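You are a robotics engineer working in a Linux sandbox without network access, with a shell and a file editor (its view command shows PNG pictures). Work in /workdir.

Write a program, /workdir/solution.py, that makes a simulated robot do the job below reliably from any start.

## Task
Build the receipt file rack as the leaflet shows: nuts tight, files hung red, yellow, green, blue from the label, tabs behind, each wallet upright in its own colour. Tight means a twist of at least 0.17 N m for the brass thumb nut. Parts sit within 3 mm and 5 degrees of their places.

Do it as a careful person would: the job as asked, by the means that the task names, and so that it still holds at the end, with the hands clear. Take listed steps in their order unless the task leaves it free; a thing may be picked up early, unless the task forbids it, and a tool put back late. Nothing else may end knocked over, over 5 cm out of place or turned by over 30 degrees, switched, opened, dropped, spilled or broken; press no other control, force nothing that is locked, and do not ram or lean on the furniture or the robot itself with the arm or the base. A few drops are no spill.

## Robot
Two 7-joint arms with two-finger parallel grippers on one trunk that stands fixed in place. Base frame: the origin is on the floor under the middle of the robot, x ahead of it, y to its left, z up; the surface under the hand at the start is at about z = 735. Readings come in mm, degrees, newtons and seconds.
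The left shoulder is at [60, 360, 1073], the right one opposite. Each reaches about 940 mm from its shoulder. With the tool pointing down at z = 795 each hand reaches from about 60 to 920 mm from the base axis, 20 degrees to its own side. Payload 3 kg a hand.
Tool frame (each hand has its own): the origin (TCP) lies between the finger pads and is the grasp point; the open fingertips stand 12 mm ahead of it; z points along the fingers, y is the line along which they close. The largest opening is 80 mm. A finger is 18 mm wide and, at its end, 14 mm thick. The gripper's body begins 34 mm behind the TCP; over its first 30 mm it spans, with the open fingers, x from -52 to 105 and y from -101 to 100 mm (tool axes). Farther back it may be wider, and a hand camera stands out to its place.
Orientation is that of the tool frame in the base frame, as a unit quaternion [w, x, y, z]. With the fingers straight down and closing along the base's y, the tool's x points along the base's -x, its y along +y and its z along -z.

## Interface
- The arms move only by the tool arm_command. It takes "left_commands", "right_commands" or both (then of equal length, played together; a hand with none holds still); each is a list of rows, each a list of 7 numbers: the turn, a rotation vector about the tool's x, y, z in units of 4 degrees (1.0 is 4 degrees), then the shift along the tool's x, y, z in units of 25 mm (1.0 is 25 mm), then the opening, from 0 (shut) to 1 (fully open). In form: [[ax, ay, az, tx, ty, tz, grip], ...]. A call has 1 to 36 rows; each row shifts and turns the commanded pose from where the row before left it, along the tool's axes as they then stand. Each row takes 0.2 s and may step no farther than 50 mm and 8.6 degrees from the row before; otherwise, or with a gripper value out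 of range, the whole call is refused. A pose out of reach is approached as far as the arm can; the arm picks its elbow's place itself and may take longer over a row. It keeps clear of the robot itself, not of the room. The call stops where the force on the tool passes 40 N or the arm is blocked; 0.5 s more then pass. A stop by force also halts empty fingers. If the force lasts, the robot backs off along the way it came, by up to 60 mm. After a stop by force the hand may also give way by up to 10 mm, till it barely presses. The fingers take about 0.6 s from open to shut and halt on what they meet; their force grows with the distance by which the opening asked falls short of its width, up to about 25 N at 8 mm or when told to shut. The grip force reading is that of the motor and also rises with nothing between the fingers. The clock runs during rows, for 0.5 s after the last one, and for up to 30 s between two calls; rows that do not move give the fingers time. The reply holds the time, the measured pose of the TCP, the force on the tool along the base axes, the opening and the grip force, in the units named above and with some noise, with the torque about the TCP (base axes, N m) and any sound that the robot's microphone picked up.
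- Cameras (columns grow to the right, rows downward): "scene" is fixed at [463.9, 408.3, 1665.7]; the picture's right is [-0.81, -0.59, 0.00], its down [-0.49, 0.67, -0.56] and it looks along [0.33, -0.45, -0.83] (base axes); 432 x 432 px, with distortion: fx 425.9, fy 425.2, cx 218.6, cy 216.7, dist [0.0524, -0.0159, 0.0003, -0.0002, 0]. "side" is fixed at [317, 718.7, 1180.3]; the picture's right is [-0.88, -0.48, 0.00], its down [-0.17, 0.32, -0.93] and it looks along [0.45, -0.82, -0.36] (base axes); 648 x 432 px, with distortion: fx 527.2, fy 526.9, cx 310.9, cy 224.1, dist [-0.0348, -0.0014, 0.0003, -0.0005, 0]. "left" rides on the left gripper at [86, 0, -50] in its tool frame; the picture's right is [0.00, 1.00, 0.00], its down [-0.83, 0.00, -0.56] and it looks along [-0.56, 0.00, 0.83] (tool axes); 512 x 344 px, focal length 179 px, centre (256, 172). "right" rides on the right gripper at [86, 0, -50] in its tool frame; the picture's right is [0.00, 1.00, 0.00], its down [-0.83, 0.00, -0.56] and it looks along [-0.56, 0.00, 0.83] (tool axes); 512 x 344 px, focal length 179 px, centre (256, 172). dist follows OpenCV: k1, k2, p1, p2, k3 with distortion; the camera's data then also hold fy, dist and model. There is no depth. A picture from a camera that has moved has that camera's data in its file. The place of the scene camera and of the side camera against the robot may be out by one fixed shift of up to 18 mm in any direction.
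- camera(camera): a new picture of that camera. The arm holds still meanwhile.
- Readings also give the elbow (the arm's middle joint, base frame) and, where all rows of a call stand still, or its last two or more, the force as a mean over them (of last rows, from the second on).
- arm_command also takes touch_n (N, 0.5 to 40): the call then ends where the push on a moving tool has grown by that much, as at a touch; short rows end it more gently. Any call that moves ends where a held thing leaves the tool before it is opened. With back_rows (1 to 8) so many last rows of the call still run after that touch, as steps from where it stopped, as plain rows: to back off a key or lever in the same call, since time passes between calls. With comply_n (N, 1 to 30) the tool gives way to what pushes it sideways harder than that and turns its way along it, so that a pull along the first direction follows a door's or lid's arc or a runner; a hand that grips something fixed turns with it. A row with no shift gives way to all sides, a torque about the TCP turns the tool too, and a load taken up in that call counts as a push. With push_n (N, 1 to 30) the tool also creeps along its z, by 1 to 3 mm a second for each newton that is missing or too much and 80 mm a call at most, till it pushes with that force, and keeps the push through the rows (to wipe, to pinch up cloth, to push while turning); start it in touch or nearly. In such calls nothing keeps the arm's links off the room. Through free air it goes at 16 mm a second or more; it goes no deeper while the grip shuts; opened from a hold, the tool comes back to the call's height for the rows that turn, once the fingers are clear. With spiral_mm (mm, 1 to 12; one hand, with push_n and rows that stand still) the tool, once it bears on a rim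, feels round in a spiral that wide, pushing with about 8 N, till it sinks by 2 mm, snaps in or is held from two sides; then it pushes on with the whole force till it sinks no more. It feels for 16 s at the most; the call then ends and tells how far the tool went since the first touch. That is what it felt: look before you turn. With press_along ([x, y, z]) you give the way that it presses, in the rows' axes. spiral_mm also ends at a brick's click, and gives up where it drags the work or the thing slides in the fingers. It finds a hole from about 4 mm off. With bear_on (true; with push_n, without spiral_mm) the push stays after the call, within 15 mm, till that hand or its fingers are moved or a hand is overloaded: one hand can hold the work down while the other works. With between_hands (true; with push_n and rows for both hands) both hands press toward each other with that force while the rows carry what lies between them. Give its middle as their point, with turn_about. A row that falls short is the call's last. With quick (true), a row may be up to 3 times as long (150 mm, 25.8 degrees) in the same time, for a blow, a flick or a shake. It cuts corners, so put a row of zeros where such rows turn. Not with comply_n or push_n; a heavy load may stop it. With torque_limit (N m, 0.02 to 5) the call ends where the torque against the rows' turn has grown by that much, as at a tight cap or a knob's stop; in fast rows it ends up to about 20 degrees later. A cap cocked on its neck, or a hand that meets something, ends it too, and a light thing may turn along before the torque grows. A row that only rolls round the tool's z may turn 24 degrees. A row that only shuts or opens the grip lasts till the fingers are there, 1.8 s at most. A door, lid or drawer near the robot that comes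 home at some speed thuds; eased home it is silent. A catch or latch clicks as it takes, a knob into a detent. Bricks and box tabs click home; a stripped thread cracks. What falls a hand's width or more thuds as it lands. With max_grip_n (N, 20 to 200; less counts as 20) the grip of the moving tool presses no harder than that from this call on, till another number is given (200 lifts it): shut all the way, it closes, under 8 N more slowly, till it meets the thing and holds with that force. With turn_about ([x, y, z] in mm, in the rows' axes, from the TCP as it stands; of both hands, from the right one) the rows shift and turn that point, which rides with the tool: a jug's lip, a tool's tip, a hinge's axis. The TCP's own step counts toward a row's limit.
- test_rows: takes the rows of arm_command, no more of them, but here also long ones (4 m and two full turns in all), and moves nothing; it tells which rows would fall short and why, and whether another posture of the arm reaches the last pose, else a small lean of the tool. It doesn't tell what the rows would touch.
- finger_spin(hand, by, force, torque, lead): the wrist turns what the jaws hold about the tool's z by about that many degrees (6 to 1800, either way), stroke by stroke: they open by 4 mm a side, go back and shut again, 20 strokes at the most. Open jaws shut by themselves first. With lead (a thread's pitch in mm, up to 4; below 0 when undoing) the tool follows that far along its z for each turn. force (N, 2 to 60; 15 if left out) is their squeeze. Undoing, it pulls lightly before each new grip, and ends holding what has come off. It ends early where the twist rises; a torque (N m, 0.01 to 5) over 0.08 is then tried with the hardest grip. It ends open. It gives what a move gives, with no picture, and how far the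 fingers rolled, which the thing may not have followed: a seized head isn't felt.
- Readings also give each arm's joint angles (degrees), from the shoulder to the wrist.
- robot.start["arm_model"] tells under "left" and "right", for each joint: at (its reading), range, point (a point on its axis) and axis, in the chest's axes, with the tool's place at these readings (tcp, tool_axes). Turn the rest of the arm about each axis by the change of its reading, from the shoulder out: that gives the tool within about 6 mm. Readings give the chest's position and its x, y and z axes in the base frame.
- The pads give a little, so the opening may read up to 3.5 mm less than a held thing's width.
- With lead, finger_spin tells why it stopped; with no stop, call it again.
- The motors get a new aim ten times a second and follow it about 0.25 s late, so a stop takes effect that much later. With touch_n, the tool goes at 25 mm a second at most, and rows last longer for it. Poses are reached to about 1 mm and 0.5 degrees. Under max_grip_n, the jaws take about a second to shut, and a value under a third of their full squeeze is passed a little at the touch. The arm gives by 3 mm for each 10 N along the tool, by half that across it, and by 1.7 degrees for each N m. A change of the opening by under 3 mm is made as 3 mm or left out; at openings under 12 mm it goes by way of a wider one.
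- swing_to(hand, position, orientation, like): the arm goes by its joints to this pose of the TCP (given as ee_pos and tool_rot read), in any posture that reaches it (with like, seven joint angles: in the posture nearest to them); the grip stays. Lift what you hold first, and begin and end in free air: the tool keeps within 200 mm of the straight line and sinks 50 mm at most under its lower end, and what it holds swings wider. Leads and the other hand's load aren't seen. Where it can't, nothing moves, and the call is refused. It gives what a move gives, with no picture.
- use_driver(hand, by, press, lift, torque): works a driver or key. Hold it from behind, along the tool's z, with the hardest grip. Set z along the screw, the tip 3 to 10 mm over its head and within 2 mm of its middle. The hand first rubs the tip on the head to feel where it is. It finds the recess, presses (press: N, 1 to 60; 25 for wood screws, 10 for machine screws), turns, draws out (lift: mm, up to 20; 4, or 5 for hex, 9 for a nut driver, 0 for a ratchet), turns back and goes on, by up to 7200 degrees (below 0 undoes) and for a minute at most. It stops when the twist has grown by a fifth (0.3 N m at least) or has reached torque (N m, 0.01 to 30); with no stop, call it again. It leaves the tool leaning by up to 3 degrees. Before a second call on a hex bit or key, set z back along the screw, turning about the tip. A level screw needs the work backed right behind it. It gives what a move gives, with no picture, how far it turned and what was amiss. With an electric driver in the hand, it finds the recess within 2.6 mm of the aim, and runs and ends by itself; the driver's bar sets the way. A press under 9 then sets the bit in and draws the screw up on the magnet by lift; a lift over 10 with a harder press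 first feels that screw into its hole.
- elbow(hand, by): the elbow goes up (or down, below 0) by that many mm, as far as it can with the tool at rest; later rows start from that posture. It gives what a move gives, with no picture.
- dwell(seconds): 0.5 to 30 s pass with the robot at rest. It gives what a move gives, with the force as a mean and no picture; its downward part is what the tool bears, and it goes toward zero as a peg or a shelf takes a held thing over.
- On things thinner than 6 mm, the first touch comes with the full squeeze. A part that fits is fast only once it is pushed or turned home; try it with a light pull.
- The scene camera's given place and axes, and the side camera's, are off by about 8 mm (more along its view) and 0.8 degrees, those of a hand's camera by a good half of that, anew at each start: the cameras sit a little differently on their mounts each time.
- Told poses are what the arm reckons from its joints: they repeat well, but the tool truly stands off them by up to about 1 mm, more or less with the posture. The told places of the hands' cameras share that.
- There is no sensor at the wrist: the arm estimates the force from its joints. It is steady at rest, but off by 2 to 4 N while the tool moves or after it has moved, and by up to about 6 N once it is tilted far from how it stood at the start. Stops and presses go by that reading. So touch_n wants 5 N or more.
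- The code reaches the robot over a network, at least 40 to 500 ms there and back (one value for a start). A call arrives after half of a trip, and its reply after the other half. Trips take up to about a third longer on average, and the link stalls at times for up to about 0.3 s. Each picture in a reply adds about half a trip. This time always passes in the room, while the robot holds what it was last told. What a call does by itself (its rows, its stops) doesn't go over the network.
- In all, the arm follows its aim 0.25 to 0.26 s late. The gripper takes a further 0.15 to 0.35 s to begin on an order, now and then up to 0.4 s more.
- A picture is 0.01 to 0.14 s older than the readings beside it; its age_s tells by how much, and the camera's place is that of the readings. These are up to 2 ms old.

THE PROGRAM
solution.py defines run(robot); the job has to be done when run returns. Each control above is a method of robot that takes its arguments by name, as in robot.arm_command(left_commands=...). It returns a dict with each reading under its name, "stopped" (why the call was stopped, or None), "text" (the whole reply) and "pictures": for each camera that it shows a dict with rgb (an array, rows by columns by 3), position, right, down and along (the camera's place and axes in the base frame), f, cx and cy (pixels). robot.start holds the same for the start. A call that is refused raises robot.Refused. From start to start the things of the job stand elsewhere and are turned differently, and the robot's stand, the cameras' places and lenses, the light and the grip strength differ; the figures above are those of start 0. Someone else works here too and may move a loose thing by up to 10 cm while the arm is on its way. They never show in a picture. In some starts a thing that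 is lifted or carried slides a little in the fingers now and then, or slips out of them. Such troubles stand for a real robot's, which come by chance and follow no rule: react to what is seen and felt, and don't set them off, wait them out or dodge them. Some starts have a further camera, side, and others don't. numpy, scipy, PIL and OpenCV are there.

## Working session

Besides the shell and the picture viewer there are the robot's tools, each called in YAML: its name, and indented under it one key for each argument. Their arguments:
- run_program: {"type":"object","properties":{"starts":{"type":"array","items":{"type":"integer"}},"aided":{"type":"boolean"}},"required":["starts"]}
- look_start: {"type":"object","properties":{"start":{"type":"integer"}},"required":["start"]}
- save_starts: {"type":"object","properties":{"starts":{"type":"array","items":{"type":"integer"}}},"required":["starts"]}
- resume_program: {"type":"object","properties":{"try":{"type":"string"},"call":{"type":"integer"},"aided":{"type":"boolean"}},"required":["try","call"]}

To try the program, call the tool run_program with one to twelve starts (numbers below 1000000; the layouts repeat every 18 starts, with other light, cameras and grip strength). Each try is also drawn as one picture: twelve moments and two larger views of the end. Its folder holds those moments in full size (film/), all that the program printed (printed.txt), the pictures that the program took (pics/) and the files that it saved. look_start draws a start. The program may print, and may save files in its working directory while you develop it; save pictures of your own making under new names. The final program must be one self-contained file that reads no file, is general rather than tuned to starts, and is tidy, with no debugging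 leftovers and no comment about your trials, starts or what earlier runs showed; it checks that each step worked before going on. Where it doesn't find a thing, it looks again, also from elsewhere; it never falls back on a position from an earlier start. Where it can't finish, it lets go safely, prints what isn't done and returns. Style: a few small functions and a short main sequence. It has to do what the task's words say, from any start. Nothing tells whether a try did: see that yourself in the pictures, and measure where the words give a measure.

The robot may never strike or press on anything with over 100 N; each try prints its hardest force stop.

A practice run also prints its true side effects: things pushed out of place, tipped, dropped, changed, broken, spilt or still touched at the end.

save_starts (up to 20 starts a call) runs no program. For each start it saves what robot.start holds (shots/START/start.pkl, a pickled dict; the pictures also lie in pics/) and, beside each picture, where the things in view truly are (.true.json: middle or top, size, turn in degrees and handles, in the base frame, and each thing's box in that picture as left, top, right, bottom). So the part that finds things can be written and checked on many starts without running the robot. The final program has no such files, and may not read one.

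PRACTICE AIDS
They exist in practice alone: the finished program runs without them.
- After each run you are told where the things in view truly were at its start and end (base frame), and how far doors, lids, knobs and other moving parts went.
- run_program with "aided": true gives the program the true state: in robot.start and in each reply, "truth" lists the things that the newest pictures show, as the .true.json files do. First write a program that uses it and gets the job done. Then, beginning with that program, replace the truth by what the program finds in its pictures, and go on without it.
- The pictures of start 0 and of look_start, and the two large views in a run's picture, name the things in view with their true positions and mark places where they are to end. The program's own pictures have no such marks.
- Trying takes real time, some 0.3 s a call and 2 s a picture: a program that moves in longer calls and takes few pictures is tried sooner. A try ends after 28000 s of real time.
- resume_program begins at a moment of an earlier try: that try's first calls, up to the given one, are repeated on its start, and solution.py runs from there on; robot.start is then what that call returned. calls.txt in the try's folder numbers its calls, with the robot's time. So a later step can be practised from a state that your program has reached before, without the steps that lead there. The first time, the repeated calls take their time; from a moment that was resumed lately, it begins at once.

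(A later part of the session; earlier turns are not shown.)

```bash
cd /workdir; cat src/50_posts.py src/85_strays.py src/90_main.py
```

```text
# ---------------------------------------------------------------- posts

POST_GRIP = hand(0, 0, -18, 0, 28)


def take_post(job, arm):
    """Takes the standing post, whose lowest part may be hidden, and lifts it clear."""
    T, arm.grip = job.loose, 40.
    job.use(arm).move(raised(arm.aim, 950), raised(moved(T @ POST_GRIP, (-35, 0, 0)), 950))
    arm.move(moved(T @ POST_GRIP, (-35, 0, 10)))
    view = arm.look()
    edges = POST.edges(T, view)[:-8]
    x, share = fit([view], lambda x, _: placed(edges, T @ pose(x[0], x[1], 0, 0, x[2], x[3])),
                   (1.5, 4, .4, .4), (6, 4, 3, 2))
    note("post", view.call, x, share)  #dev
    if share < .45:
        raise Trouble("no post stands where one was expected")
    arm.move(T @ pose(x[0], x[1]) @ POST_GRIP, within=1.2)
    arm.shut(POST.thickness, POST_GRIP)
    arm.glide(moved(arm.aim, (0, 0, 18)), step=5)
    arm.glide(raised(arm.aim, MAT + 206))


def sight_post(arm):
    """Measures how the held post hangs: first how far its top has slid down, and then where its foot is."""
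    if arm.width < arm.holding - 3:
        arm.load = inv(POST_GRIP) @ pose(z=-38)
        raise Trouble("the post hangs by its stud")
    view, T = arm.look(), arm.tool @ inv(POST_GRIP) @ pose(z=-14)
    edges = POST.edges(T, view)
    for marks, ranges in ((POST_HEAD, [FIX, (2, .5), (21, .5), FIX, FIX, FIX]),
                          (edges, [FIX, FIX, FIX, FIX, (14, .5), (14, .3)])):
        T = T @ poses(grid(*ranges))
        T = T[np.argmax(support(view, marks, T))]
    x, share = fit([view], lambda x, _: placed(edges, T @ pose(*x)), (.3, 1, 2, .3, 2, 1), (3, 2, 2))
    arm.load = inv(arm.tool) @ T @ pose(*x)
    note("sight", "post", view.call, six(POST_GRIP @ arm.load), share)  #dev
    if share < .55:
        raise Trouble("the post cannot be made out in the fingers")
    view.blocks.append((POST.shape, arm.tool @ arm.load))
    return view


def plant_post(job, arm, socket):
    def above(height):
        return holding_at(arm, job.base @ pose(*socket + (0, 0, 152 + height)))

    for _ in range(3):
        arm.move(job.base @ pose(min(socket[0], 30), .8 * socket[1], 202) @ POST_GRIP, step=30)
        find_base(job, sight_post(arm), 2)
        arm.move(above(8), above(3), within=1)
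        if arm.feel(above(-14), 5, 2):
            arm.press(arm.aim, 10, spiral_mm=3)
        arm.press(arm.aim, 15)
        rest = arm.tool[2, 3] - above(-16)[2, 3]
        note("post rest", rest)  #dev
        if abs(rest) < 7:
            arm.open(34)
            job.loose = job.base @ pose(*socket + (0, 0, POST_TOP))
            return arm.glide(moved(arm.aim, (-10, 0, 55)))
        arm.move(above(25))
    raise Trouble("a post does not go into its socket")


def set_post(job, socket):
    """The far left socket is out of the right arm's reach, so its post goes by way of the near one."""
    if socket is FAR_LEFT and job.loose[1, 3] < job.base[1, 3] + 40:
        take_post(job, job.right)
        plant_post(job, job.right, NEAR_LEFT)
    arm = job.left if socket[1] > 0 and job.loose[1, 3] >= job.base[1, 3] + 40 else job.right
    take_post(job, arm)
    plant_post(job, arm, socket)
    return pose(*socket + (0, 0, POST_TOP))


# ---------------------------------------------------------------- finding a part that has slipped

FLIPS = [pose(), pose(yaw=180), pose(pitch=180), pose(roll=180)]
FLATS = [*FILES.values(), *WALLETS.values()]

# Turns about its middle that leave a part as good as it was.
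TURNS = {WEIGHT: FLIPS, RAIL: FLIPS, **dict.fromkeys((POST, NUT), [pose(yaw=yaw) for yaw in range(0, 360, 15)]),
         **dict.fromkeys(FILES.values(), FLIPS[:1]), **dict.fromkeys(WALLETS.values(), FLIPS[:2])}

# What tells a part's top from its bottom: the stud, the collar, the tab and the label.
BOSSES = {POST: prism(circle(0, 3, ANY, 8)[:, :2], 13) + 13 * Z,
          NUT: prism(circle(0, 6.5, ANY, 12)[:, :2], 3.5) - 10.5 * Z,
          **{FILES[colour]: tab for colour, tab in TABS.items()},
          **dict.fromkeys(WALLETS.values(), box(53, 11, 12) - 5 * Z)}
POST_FACE = Part("post", "bright metal", box(1, 12, 152))       # a fallen post's other faces only mirror the ground


def look_from(job, arm, ideal, things):
    """A view from the free place that is nearest to an ideal one."""
    for shift in sorted(grid((200, 25), (100, 25), (100, 25)) + (-200, 0, 100), key=np.linalg.norm):
        for stand in (hand(*ideal + shift, 0, pitch) for pitch in (0, 15)):
            way = fits(job, arm, stand, 80, things, 12) and route(job, arm, arm.aim, stand, 80, things)
            if way:
                arm.move(*way, stand)
                return arm.look()
    raise Trouble("no place is free to look from")


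def survey(job, point, rise, *more):
    """Three views of a point from about that high above it, with known parts of a like colour masked."""
    arm, things = job.use(job.left if point[1] > job.kit[1, 3] else job.right), np.array([*obstacles(job), *more])
    arm.grip = 80.
    views = [look_from(job, arm, point + vec(-back, aside, 0) * (20 + rise / 4) + (20, 0, rise), things)
             for back, aside in ((0, -1), (1.2, 0), (0, 1))]
    alike = (job.part.colour, "yellow") if job.part is NUT else (job.part.colour,)
    for view in views:
        view.blocks = [(part.bulk, T) for part, T in job.others() if part.colour in alike]
        view.blocks += [(LEAFLET, job.kit), (TABLE_FRONT, job.kit), (LABEL, job.base)] * ("metal" in alike)
    return views


def match(views, part, guess, radius):
    """The pose within a radius of a guess at which a part best explains the views, and whether it does so well."""
    rng, shape, size = np.random.default_rng(0), part.shape - at(part.middle), np.ptp(part.shape, axis=(0, 1))
    likes, sharps = [view.likeness(part.colour) for view in views], [view.sharpness() for view in views]
    centre, lever = guess @ part.middle, np.sqrt(size @ size - size ** 2)[::-1] / 115
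    spots = (*at(centre)[:2], MAT + 90) + grid((radius, radius / 50), (radius, radius / 50), (96, 4))
    chance = np.prod([view.pick(like, spots) for view, like in zip(views, likes)], 0).astype(float) ** 2 + 1e-12
    T = np.tile(centre, (40000, 1, 1))
    T[1:, :3, 3] = rng.choice(spots, len(T) - 1, p=chance / chance.sum())
    T[10000:, :3, :3] = Rotation.random(len(T) - 10000, rng).as_matrix()
    for step in np.geomspace(min(12, size.max() / 8), .7, 16):
        full, plain = np.mean([fill(view, like, shape, T, max(2, step), 3) for view, like in zip(views, likes)], 0)
        edged = np.mean([np.subtract(*fill(view, sharp, shape, T, 0, 3)) for view, sharp in zip(views, sharps)], 0)
        corners = spread(T, shape.reshape(-1, 3))
        beyond = np.maximum((500, -2000, MAT - 12) - corners, corners - (950, 2000, 1100)).clip(0).max((1, 2))
        order = np.argsort(beyond / 20 + .4 * np.abs(T[:, 2, :3]).sum(1) - full - plain - 2 * full * edged
                           + np.linalg.norm(T[:, :2, 3] - at(centre)[:2], axis=1) / 1000)
        kept, plain = T[order[:max(10, int(step * 20))]], plain[order[0]]
        noise = 2 * step * rng.standard_normal((1500, 6)) * rng.random((1500, 6)) ** 2 / np.r_[1, 1, 1, lever]
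        T = np.concatenate([kept, rng.choice(kept, len(noise)) @ poses(noise)])
    T, edges = kept[0], [outline(shape, kept[0], view) for view in views]
    x, share = fit(views, lambda x, view: placed(edges[views.index(view)], T @ pose(*x)),
                   np.r_[2, 2, 2, np.minimum(2 / lever, 2)], (3, 2, 1.5))
    note("match", part.name, [view.call for view in views], six(T @ pose(*x)), full[order[0]], plain, share)  #dev
    return T @ pose(*x) @ inv(part.middle), plain > .4 and share > .45


def middle_of(job):
    return at(job.loose @ job.part.middle)


def variants(part, T, turns):
    return [T @ part.middle @ turn @ inv(part.middle) for turn in turns]


def face_up(T):
    """The pose of a fallen post, rolled about its length till its x points up."""
    return T @ pose(yaw=np.degrees(np.arctan2(T[2, 1], T[2, 0])))


def hunt(job, aside):
    """Finds the part in work, however it lies, about where it was last or aside from there."""
    def shown(T, *shapes):
        return np.mean([support(view, outline(shape, T, view), T[None]) for view in views[:3] for shape in shapes])

    def unlikely(T):
        moves = np.linalg.norm((apply(T, part.shape[1]) - apply(job.loose, part.shape[1]))[:, :2], axis=1).mean()
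        if part not in BOSSES:
            return moves
        if part is NUT and abs(T[2, 2]) > .9:
            return np.abs(obstacles(job)[..., 2].max((1, 2)) - apply(T, (0, 0, -7))[2] + 7).min()
        if part in FILES.values():
            moves += 80 * T[2, 1] - 2000 * shown(T, *HOOKS)     # a tab that does not show lies underneath
        return moves + 500 * (T[2, 2] < -.9) - 2000 * shown(T, BOSSES[part])

    part, views = job.part, survey(job, vec(*middle_of(job)[:2], MAT + 30) + aside, 250)
    T, found = match(views, part, moved(job.loose, aside), 200)
    if found and part in (POST, NUT):
        views = survey(job, at(T @ part.middle), 70, apply(T, part.bulk)) + views
        if part is POST and abs(T[2, 2]) < .65:
            T, found = match(views, POST_FACE, face_up(T) @ pose(6), 50)
            T = face_up(T) @ pose(-6)
        else:
            T, found = match(views, part, T, 25)
    if found:
        note("flips", vec(*map(unlikely, variants(part, T, FLIPS))))  #dev
        T = min(variants(part, T, FLIPS), key=unlikely)
        job.loose = min(variants(part, T, TURNS[part]), key=lambda T: angle(T, job.origin))
        note("hunted", part.name, six(job.loose), tilt_of(job.loose))  #dev
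    return found


# ---------------------------------------------------------------- putting a part that has slipped to rights

BENCH = pose(-188, -270, -22)       # a free place on the mat

# Where a part may be pinched. A file is taken by one wall, since it cannot bear a grip across both.
FILE_WALLS = [*(block((-118, 118), (y - 1, y + 1), (-125, 0)) for y in (-14, 14)),
              *(block((x - 1, x + 1), (-15, 15), (-125, -20)) for x in (-91, 91))]
HANDLES = {WEIGHT: [(x, 0, -6) for x in (0, -25, 25)], RAIL: [(x, 0, 0) for x in range(-60, 61, 30)],
           POST: [(0, 0, z) for z in range(-12, -150, -32)], NUT: [(0, 0, 0), (0, 0, -5)],
           **{part: [on_tab(colour), *((x, y, -8) for x in (0, -30, 30, -60, 60) for y in (-14, 14))]
              for colour, part in FILES.items()},
           **dict.fromkeys(WALLETS.values(), [(-37, 0, -8), (0, 0, 0), (37, 0, -8)]
                           + [(x, 0, z) for x in (-74, 74) for z in (-8, -40, -70, -128)])}


def resting(part, place, *turn):
    """The pose of a part that is turned in some way and rests with its middle above a place."""
    T = pose(0, 0, 0, *turn) @ inv(part.middle)
    return place @ moved(T, (0, 0, -apply(T, part.bulk)[..., 2].min()))


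def homes(job):
    """Groups of poses for the part in work: first those from which it can be taken on, then the stages before."""
    part, front = job.part, job.kit @ pose(-185, 0, -14)
    if part is WEIGHT:
        return [[resting(part, job.kit @ BENCH @ pose(23))]]
    if part is RAIL:
        return [[resting(part, front @ pose(-5), 90)]]
    if part is POST:
        return [[resting(part, place, yaw, 90) for yaw in (90, -90)]
                for place in (job.kit @ BENCH, job.base @ pose(-55))]
    if part is NUT:
        return [[resting(part, job.kit @ HANDOVER @ pose(z=-14), 0, pitch) for pitch in {tilt, -tilt}]
                for tilt in (0, 25, 38, 112, 180)]
    side, pitches = (1, [(0,)]) if part in FILES.values() else (-1, [(0,), (90, -90)])
    return [[resting(part, place, yaw, pitch) for yaw in (-70, 70) for pitch in group]
            for group in pitches for place in (job.kit @ pose(-185, 270 * side, -22), front)]


def ready(job):
    """Whether the usual steps can go on from where the part in work is."""
    part, T, things, (x, y, z) = job.part, job.loose, obstacles(job), at(inv(job.kit) @ job.loose)
    if tilt_of(T) > (12 if part is NUT else 4):
        return False
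    if part is WEIGHT:
        return abs(z - 8) < 3 and x < -80 and y < -150 or distance(T, job.base @ pose(*POCKET + (0, 0, 14))) < 3
    if part is POST:
        return any(fits(job, arm, T @ POST_GRIP, 40, things) for arm in (job.left, job.right))
    if part is RAIL:
        return abs(z + 8) < 3 and abs(y) < 25 and abs(abs(yaw_of(T)) - 90) < 10
    if part is NUT:
        return x < -140 and y > -30 and len(free_turns(job, job.left, T)) > 1 or z > NUT_TOP - 4
    if abs(y) < 20 and z > FILE_TOP - 4:
        return True
    return free_grips(job, T) if part in FILES.values() else fits(job, job.right, T @ WALLET_GRIP, 28, things, -3)


def put_down(arm, way, end):
    arm.move(way[0], raised(way[1], end[2, 3] + 45), moved(end, (0, 0, 45)), step=25, turn=6)
    arm.meets(moved(end, (0, 0, -8)), 5, 2)
    arm.open(arm.width + 14)
    arm.glide(arm.aim @ pose(z=-35))


def put_back(job, arm):
    """Gets rid of the held part: at a home if there is a way, and else on what lies below."""
    stands = [resting(POST, place, yaw) for place in (job.kit @ BENCH, job.base @ pose(-40)) for yaw in (0, -90, 90)]
    for home in stands if job.part is POST else sum(homes(job), []):
        end = holding_at(arm, home)
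        way = route(job, arm, arm.aim, end, round(arm.width), obstacles(job), arm.load)
        if way and arm.follows(*way, end):
            return put_down(arm, way, end)
    try:
        arm.feel(moved(arm.aim, (0, 0, MAT - arm.aim[2, 3])))
    finally:
        arm.open(arm.width + 14)


def grips(job, group):
    """The ways to put the part at one of some homes, easiest first: the home, the part's pose and the hand's in it."""
    part, choices = job.part, []
    most, step, backs = ((120, 76), 15, (0, 4)) if part in FLATS else ((46, 46), 5, (0, 4, 8, 12))
    leans = [pose(0, 0, 0, yaw, pitch) for yaw in (0, 180) for pitch in range(-180, 180, step)]
    for home, lean in ((home, lean) for home in group for lean in leans if tilt_of(home @ lean) < most[1]):
        for T in (T for T in variants(part, job.loose, TURNS[part]) if tilt_of(T @ lean) < most[0]):
            cost = sum(tilt_of(end) + (yaw_of(end) / 20) ** 2 for end in (T @ lean, home @ lean)) + 90 * abs(T[2, 1])
            choices += [(cost + np.linalg.norm(handle - at(part.middle)) / 6 + 2 * back, home, T,
                         moved(lean, handle) @ DOWN @ pose(z=-back)) for handle in HANDLES[part] for back in backs]
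    return [choice[1:] for choice in sorted(choices, key=lambda choice: choice[0])]


def pinch(job, arm, way, T, grip):
    """Comes along the fingers to a part that lies anyhow, and takes hold."""
    arm.grip = job.part.thickness + 12
    arm.move(*way, T @ grip @ pose(z=-35), within=1.5)
    if arm.meets(T @ grip) and distance(arm.aim, T @ grip) > 3:
        raise Trouble(f"the fingers came down on the {job.part.name}")
    arm.shut(job.part.thickness, inv(T) @ arm.aim)


def solid(part, T, margin=0):
    return apply(T, swollen(part.shape if part in FLATS else part.bulk, margin))


def room_for(job, arm, T, grip, things):
    """Whether the open hand has room to come along the fingers to a grip."""
    own = apply(T, [*FILE_WALLS, BOSSES[job.part]]) if job.part in FILES.values() else [solid(job.part, T)]
    things = np.array([*things, *own])
    return all(fits(job, arm, T @ grip @ pose(z=z), job.part.thickness + 12, things) for z in (0, -18, -35))


def transfer(job):
    """Takes the part as it lies and puts it down at the first home to which one grip leads; tells whether any did."""
    part, things, opening = job.part, obstacles(job), job.part.thickness + 12
    for group in homes(job):
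        if any(distance(T, home) < 30 and angle(T, home) < 28 and (part is not NUT or tilt_of(home) > 45)
               for T in variants(part, job.loose, TURNS[part]) for home in group):
            break
        for home, T, grip in grips(job, group):
            for arm in (job.right, job.left):
                start, end = T @ grip, home @ grip
                if not (fits(job, arm, end, opening, things) and room_for(job, arm, T, grip, things)):
                    continue
                carry = route(job, arm, start, end, opening, things, inv(grip))
                everything = np.array([*things, solid(part, T)])
                way = carry and route(job, arm, arm.aim, start @ pose(z=-35), opening, everything)
                if way and arm.follows(*way, start, *carry, end):
                    note("transfer", arm.name, six(start @ DOWN), six(end @ DOWN), at(grip), carry[0][2, 3])  #dev
                    pinch(job, arm, way, T, grip)
                    put_down(arm, carry, holding_at(arm, home))
                    return True
    return False


def slideways(job, things):
    """The shifts by which the part can be slid, best first.

    A file or wallet that lies flat has to stand out over the table's edge; anything else needs room for a grip.
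    """
    def cost(shift):
        if part in FLATS and tilt_of(job.loose) > 60:
            return np.hypot(3 * (x + shift[0] - front), abs(y + shift[1]) - 250)
        room = sum(any(room_for(job, arm, moved(T, shift), grip, things) for arm in (job.left, job.right))
                   for _, T, grip in choices[::len(choices) // 120 + 1])
        return np.abs(shift) @ (.4, .8, 0) + (-100 * min(room + 3, 9) if room else x + shift[0])

    part, shifts, (x, y, _) = job.part, [], apply(inv(job.kit), middle_of(job))
    body, front = solid(part, job.loose, -2), -222 if part in FLATS else -190
    underside = body[..., 2].max() - np.ptp(part.shape, axis=(0, 1)).min() + 5
    fences = np.array([thing for thing in things if thing[..., 2].max() > underside and not collide(body, thing)])
    for way in (pose(yaw=yaw)[:3, 0] for yaw in range(0, 360, 15)):
        for shift in np.outer(range(15, 330, 12), way):
            if collide(body + shift, fences) or x + shift[0] < front or abs(y + shift[1]) > max(400, abs(y) + 1):
                break
            shifts.append(shift)
    choices = [choice for group in homes(job)[:2 if part in FLATS else None] for choice in grips(job, group)]
    return sorted(shifts, key=cost)


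def touches(job):
    """Poses in which the shut fingertips touch the part's upper face, the handiest first. A standing file has none."""
    if job.part in FILES.values() and abs(job.loose[2, 1]) < .7:
        return []
    T, half = job.loose @ job.part.middle, np.ptp(job.part.shape, axis=(0, 1)) / 2
    up = np.eye(3)[np.argmax(np.abs(T[2, :3]))]
    spots = np.unique(grid(*3 * [(1, .5)]) * np.abs(half - 16) * (1 - up), axis=0) + up * half * np.sign(T[2, :3])
    tools = [hand(*point, *turn) @ pose(z=-12.5) for point in apply(T, spots)
             for turn in grid((90, 45), (20, 20), (20, 20))]
    return sorted(tools, key=lambda tool: tilt_of(tool @ DOWN) + abs(yaw_of(tool)) / 10
                  + np.linalg.norm(at(tool) - at(T) - .3 * half.max() * X) / 2)


def rub(job, arm, shift):
    """Pushes on the part and takes it along, but only while the fingertips stay up on it."""
    arm.press(arm.aim, 7)
    height, count = arm.tool[2, 3], int(np.linalg.norm(shift) / 20) + 1
    for _ in range(count):
        job.loose = moved(job.loose, shift / count)
        arm.press(moved(arm.aim, shift / count), 7)
        if arm.tool[2, 3] < max(height - 13, MAT + 15):
            return


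def slide(job):
    """Slides the part under the shut fingertips to where it is easier to take, and tells whether there was a way."""
    things = obstacles(job)
    everything = np.array([*things, solid(job.part, job.loose)])
    starts = [(arm, tool) for tool in touches(job) for arm in (job.right, job.left)
              if fits(job, arm, moved(tool, (0, 0, 8)), 0, things, 4)]
    for shift in slideways(job, things) if starts else ():
        for arm, tool in starts[::len(starts) // 60 + 1]:
            low, high = ([moved(tool, along + rise * Z) for along in (shift, 0)] for rise in (8, 28))
            way = (low[0][0, 3] > job.kit[0, 3] - 205 and passable(job, arm, *low, 0, things, 4)
                   and passable(job, arm, *high, 0, everything, 3) and route(job, arm, arm.aim, high[0], 0, everything))
            if way and arm.follows(*way, *high, tool, low[0]):
                note("slide", arm.name, six(tool @ DOWN), shift)  #dev
                arm.grip = 0.
                arm.move(*way, *high, step=25, within=1.5)
                arm.meets(moved(tool, (0, 0, -12)), 5, 2)
                rub(job, arm, shift)
                arm.glide(shifted_to(high[0], *at(arm.aim)[:2]))
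                return True
    return False


def swivel(job):
    """Turns a lying file's mouth toward the robot under the open fingertips, and tells whether there was a way."""
    arm, things, top = job.left, obstacles(job), middle_of(job) + 27 * Z
    turn = np.degrees(np.arctan2(job.loose[1, 2], -job.loose[0, 2]))
    if job.part not in FILES.values() or tilt_of(job.loose) < 60 or abs(turn) < 65:
        return False
    swept = np.array([solid(job.part, about(top, share * turn * Z) @ job.loose) for share in np.linspace(0, 1, 12)])
    start, end = (hand(*top, side * np.copysign(45, turn)) for side in (-1, 1))
    way = (not collide(swept + 20 * Z, things) and passable(job, arm, start, end, 80, things)
           and route(job, arm, arm.aim, moved(start, 15 * Z), 80, things))
    if not way:
        return False
    note("swivel", top, turn)  #dev
    arm.grip = 80.
    arm.move(*way)
    for _ in range(int(abs(turn) / 40)):
        arm.move(moved(start, 15 * Z))
        arm.feel(moved(start, -12 * Z), 5, 2)
        arm.press(arm.aim, 7)
        arm.press(moved(end, at(arm.aim) - top), 7)
        arm.glide(moved(end, 15 * Z))
    return True


def rake(job):
    """Sweeps a nut out from among the standing files with the nearest one, and tells whether it was there."""
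    arm, (x, y, z) = job.left, at(inv(job.kit) @ job.loose)
    if job.part is not NUT or x < -150 or not 137 < y < 440 or z > 10:
        return False
    files = [(part, T) for part, T in job.stock if part in FILES.values()]
    part, T = min(files, key=lambda kept: distance(kept[1], job.loose))
    arm.grip = 13.
    T = find_in_row(arm, part, T)
    grip = file_grips(part)[0] if y > 203 else moved(file_grips(part)[-1], 5 * Z)       # to keep the hand off the rail
    tool, (ahead, aside, _) = moved(T @ grip, 2 * Z), at(job.loose) - at(T)
    back, out, aside = max(0, ahead + 110), ahead - x - 55, aside - np.clip(aside, -6, 6)
    note("rake", part.name, back, out, aside)  #dev
    arm.move(raised(tool, arm.aim[2, 3]), moved(tool, 40 * Z), within=1.5)
    if arm.meets(tool, 5, 5):
        raise Trouble(f"the fingers came down on the {part.name}")
    arm.open(0)
    sweep = [(0, 0), (back, 0), (back, aside), (out, aside), (0, 0)]
    arm.glide(*(moved(tool, (*shift, 2)) for shift in sweep), tool, step=8)
    arm.open(13)
    arm.glide(moved(tool, 45 * Z))
    job.loose = moved(job.loose, X * (-158 - x))
    return True


def on_bench(job):
    """Whether the post lies across the mat, with room for the hand at its top."""
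    x, y, z = apply(inv(job.kit @ BENCH), middle_of(job))
    return -24 < x < 9 and abs(y) < 70 and z < 10 and abs(job.loose[1, 2]) > .99


def erect_post(job, arm):
    """Takes the lying post near its top with the hand leaning one way, and stands it up by leaning the other way."""
    T, grip = face_up(job.loose) @ pose(yaw=180), hand(0, 0, -22, 0, 60) @ pose(z=-11.5)
    pinch(job, arm, [raised(T @ grip, 1000)], T, grip)
    end = holding_at(arm, resting(POST, job.kit @ BENCH @ pose(0, 30), -90))
    put_down(arm, (raised(arm.aim, MAT + 175), raised(end, MAT + 175)), end)


def free_hands(job):
    """Lets go of what is held and takes both hands away."""
    for arm in (job.left, job.right):
        arm.aim = arm.tool
        if arm.holding:
            put_back(job, arm)
        arm.open(min(80, arm.width + 8))
        park(arm)


def recover(job, aside):
    """Finds the part in work and makes it ready for the usual steps."""
    for _ in range(8):
        found = hunt(job, aside)
        if ready(job) and (found or not aside.any()):
            x, y, z = at(job.loose)
            job.loose = pose(x, y, job.origin[2, 3] if abs(z - job.origin[2, 3]) < 5 else z, yaw_of(job.loose))
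            return
        if not found:
            raise Trouble(f"the {job.part.name} is nowhere in sight")
        for arm in (job.left, job.right):
            park(arm)
        if job.part is POST and on_bench(job):
            erect_post(job, job.right)
        elif not (transfer(job) or swivel(job) or slide(job) or rake(job)):
            raise Trouble(f"the {job.part.name} lies where the hands cannot get at it")
        aside = 0 * aside
    raise Trouble(f"the {job.part.name} cannot be put to rights")


# ---------------------------------------------------------------- the job

def steps(job):
    """The leaflet's steps: what each is called, the part that it fits, its function and that one's arguments."""
    return [("checking the left camera", None, calibrate, job.left),
            ("checking the right camera", None, calibrate, job.right),
            ("drawing the base forward", None, draw_base),
            ("finding the parts", None, take_stock),
            ("the weight", WEIGHT, set_weight),
            ("the far left post", POST, set_post, FAR_LEFT),
            ("the near left post", POST, set_post, NEAR_LEFT),
            ("the near right post", POST, set_post, NEAR_RIGHT),
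            ("the far right post", POST, set_post, FAR_RIGHT),
            ("the right rail", RAIL, set_rail, job.right),
            ("the left rail", RAIL, set_rail, job.left),
            ("the far left nut", NUT, set_nut, FAR_LEFT),
            ("the near left nut", NUT, set_nut, NEAR_LEFT),
            ("the far right nut", NUT, set_nut, FAR_RIGHT),
            ("the near right nut", NUT, set_nut, NEAR_RIGHT),
            *((f"the {part.name}", part, set_file) for part in FILES.values()),
            *((f"the {part.name}", part, set_wallet) for part in WALLETS.values())]


def issue(job, part):
    """Takes the next part of a kind off the stock; the weight and the nuts lie loose before the rows."""
    kept = [index for index, (other, _) in enumerate(job.stock) if other is part]
    if kept:
        return job.stock.pop(kept[0])[1]
    return job.kit @ (pose(-150, -330, 8) if part is WEIGHT else pose(-170, 290, -8))


def attempt(job, name, part, step, *arguments):
    """Does a step, several times over if need be, and tells whether it worked."""
    job.part = part
    job.origin = job.loose = None if part is None else issue(job, part)
    for turn, aside in enumerate((0, 0, 0, -160, 0, 160, 0, -380, 0)):
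        try:
            if turn:
                free_hands(job)
            if turn and part is not None:
                recover(job, aside * Y)
            seat = step(job, *arguments)
            job.fitted += [(part, seat)] * (part is not None)
            return True
        except (Trouble, job.robot.Refused) as trouble:
            print(f"{name}: {trouble}")
            report(job)  #dev
    return False


def withdraw(job):
    for _ in range(4):
        try:
            return free_hands(job)
        except (Trouble, job.robot.Refused) as trouble:
            print(f"taking the hands away: {trouble}")


def run(robot):
    job = Job(robot)
    todo = steps(job)
    while todo and attempt(job, *todo[0]):
        todo.pop(0)
    withdraw(job)
    print("Not done: " + ", ".join(step[0] for step in todo) if todo else "The rack is built.")
```

View /workdir/runs/084_start191/film.png

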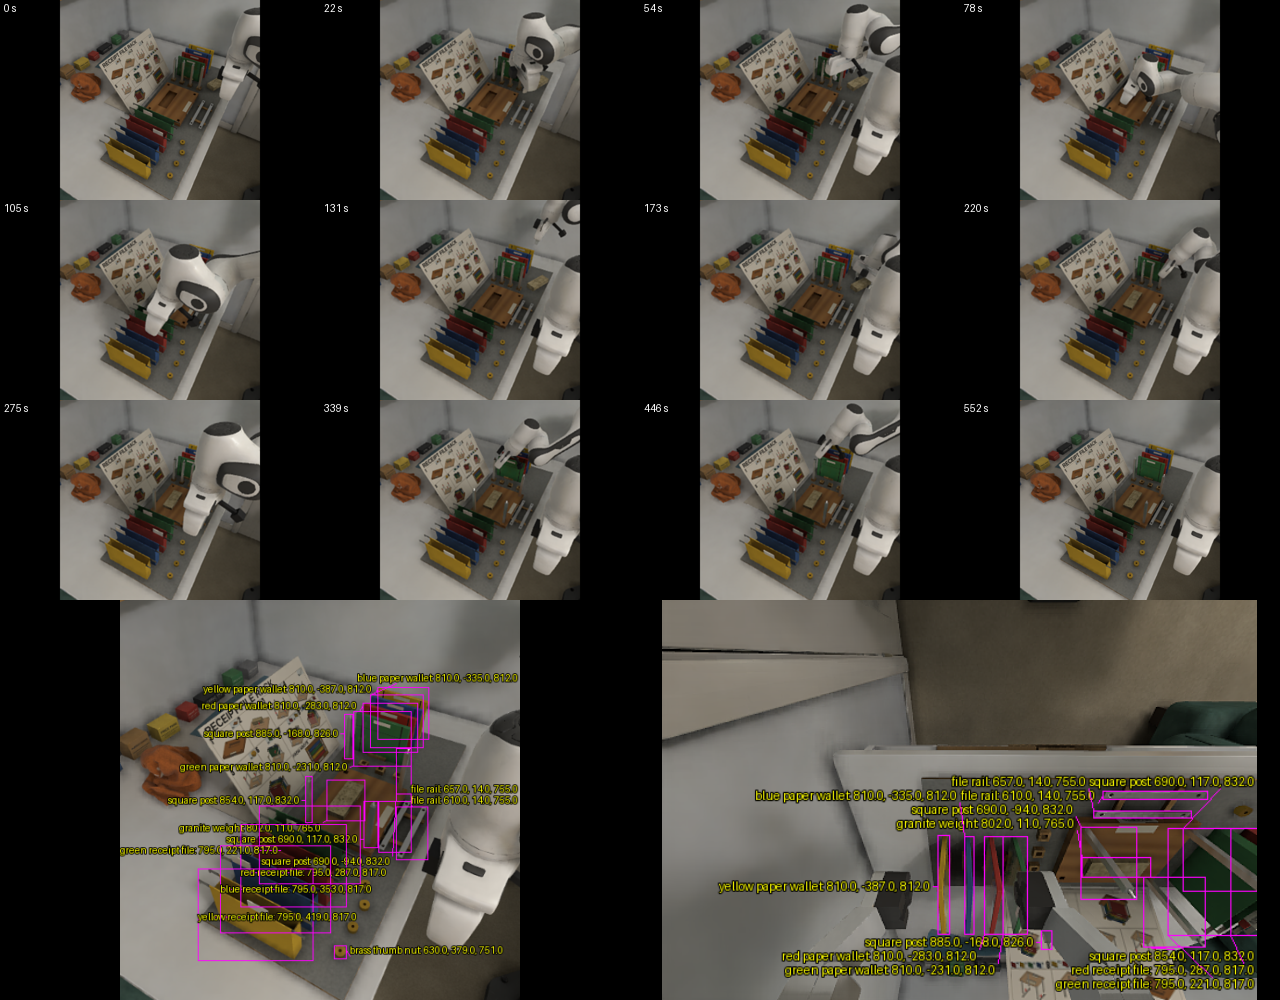

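```bash
cd /workdir; cat /tmp/sh.py; ls runs/084_start191/pics | tail -70 | tr '\n' ' '; sed -n 205,280p runs/084_start191/calls.txt | tr '\n' ';'; grep -n "POST\b" src/2*.py src/3*.py | head -20; cat dev/build.sh dev/cfg.py; ls runs/084_start191
```

```text
import sys,glob,cv2,numpy as np
run=sys.argv[1]; ims=[]
for n in sys.argv[2:]:
    f=glob.glob(f'/workdir/runs/{run}/pics/{int(n):03d}_*.png')[0]; im=cv2.imread(f); im=cv2.resize(im,(512,344))
    cv2.putText(im,n,(4,16),0,.6,(0,255,255),1); ims.append(im)
while len(ims)%3: ims.append(ims[0]*0)
cv2.imwrite('/workdir/v/a.png',np.vstack([np.hstack(ims[i:i+3]) for i in range(0,len(ims),3)]))
204_left.json 204_left.png 219_right.json 219_right.png 228_right.json 228_right.png 240_right.json 240_right.png 249_right.json 249_right.png 261_right.json 261_right.png 273_right.json 273_right.png 276_right.json 276_right.png 279_right.json 279_right.png 283_right.json 283_right.png 291_right.json 291_right.png 294_right.json 294_right.png 297_right.json 297_right.png 302_right.json 302_right.png 309_right.json 309_right.png 312_right.json 312_right.png 315_right.json 315_right.png 323_right.json 323_right.png 326_right.json 326_right.png 329_right.json 329_right.png 334_right.json 334_right.png 341_right.json 341_right.png 344_right.json 344_right.png 347_right.json 347_right.png 353_left.json 353_left.png 356_left.json 356_left.png 359_left.json 359_left.png 367_right.json 367_right.png 370_right.json 370_right.png 373_right.json 373_right.png 377_right.json 377_right.png 387_right.json 387_right.png 390_right.json 390_right.png 393_right.json 393_right.png 397_right.json 397_right.png 205 314.6 s arm_command;206 315.6 s arm_command;207 317.0 s arm_command;208 318.7 s arm_command;209 319.9 s arm_command;210 322.0 s arm_command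;211 323.0 s arm_command;212 323.3 s camera;213 325.1 s arm_command;214 326.1 s arm_command;215 328.7 s arm_command;216 330.4 s arm_command;217 332.2 s arm_command;218 333.5 s arm_command;219 335.7 s arm_command;220 336.7 s arm_command;221 338.1 s arm_command;222 339.1 s arm_command;223 339.5 s camera;224 340.9 s arm_command;225 342.3 s arm_command;226 343.9 s arm_command;227 345.4 s arm_command;228 347.5 s arm_command;229 349.4 s arm_command;230 352.5 s arm_command;231 354.2 s swing_to;232 357.8 s arm_command;233 358.8 s arm_command;234 359.1 s camera;235 361.3 s arm_command;236 362.3 s arm_command;237 362.6 s camera;238 364.6 s arm_command;239 365.7 s arm_command;240 366.0 s camera;241 370.8 s arm_command;242 371.8 s arm_command;243 372.9 s arm_command;244 373.2 s camera;245 374.8 s arm_command;246 376.0 s arm_command;247 379.0 s arm_command;248 380.7 s swing_to;249 384.3 s arm_command;250 385.3 s arm_command;251 385.6 s camera;252 387.8 s arm_command;253 388.9 s arm_command;254 389.2 s camera;255 391.4 s arm_command;256 392.4 s arm_command;257 392.7 s camera;258 397.5 s arm_command;259 398.6 s arm_command;260 399.6 s arm_command;261 400.0 s camera;262 401.6 s arm_command;263 402.8 s arm_command;264 405.7 s arm_command;265 407.4 s swing_to;266 410.9 s arm_command;267 412.0 s arm_command;268 412.3 s camera;269 414.4 s arm_command;270 415.5 s arm_command;271 415.8 s camera;272 418.0 s arm_command;273 419.0 s arm_command;274 419.3 s camera;275 423.1 s arm_command;276 424.1 s arm_command;277 427.5 s arm_command;278 429.1 s swing_to;279 432.7 s arm_command;280 434.5 s arm_command;src/25_kit.py:41:POST = Part("post", "metal", box(12, 12, 152),
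src/30_job.py:273:    job.stock = [*((POST, job.kit @ pose(x, -182, POST_TOP - 6)) for x in (-80, -25, 30, 85)),
#!/bin/bash
cd /workdir
if [ "$1" = final ]; then cat src/*.py | grep -v '#dev$' | python3 -c "import sys; print(sys.stdin.read().rstrip())" > solution.py
else cat src/*.py dev/dv.py dev/hooks.py dev/cfg.py > solution.py; fi
python3 -m py_compile solution.py && wc -l solution.py
LAST=None
calls.txt
film
film.png
pics
printed.txt
solution.py
```

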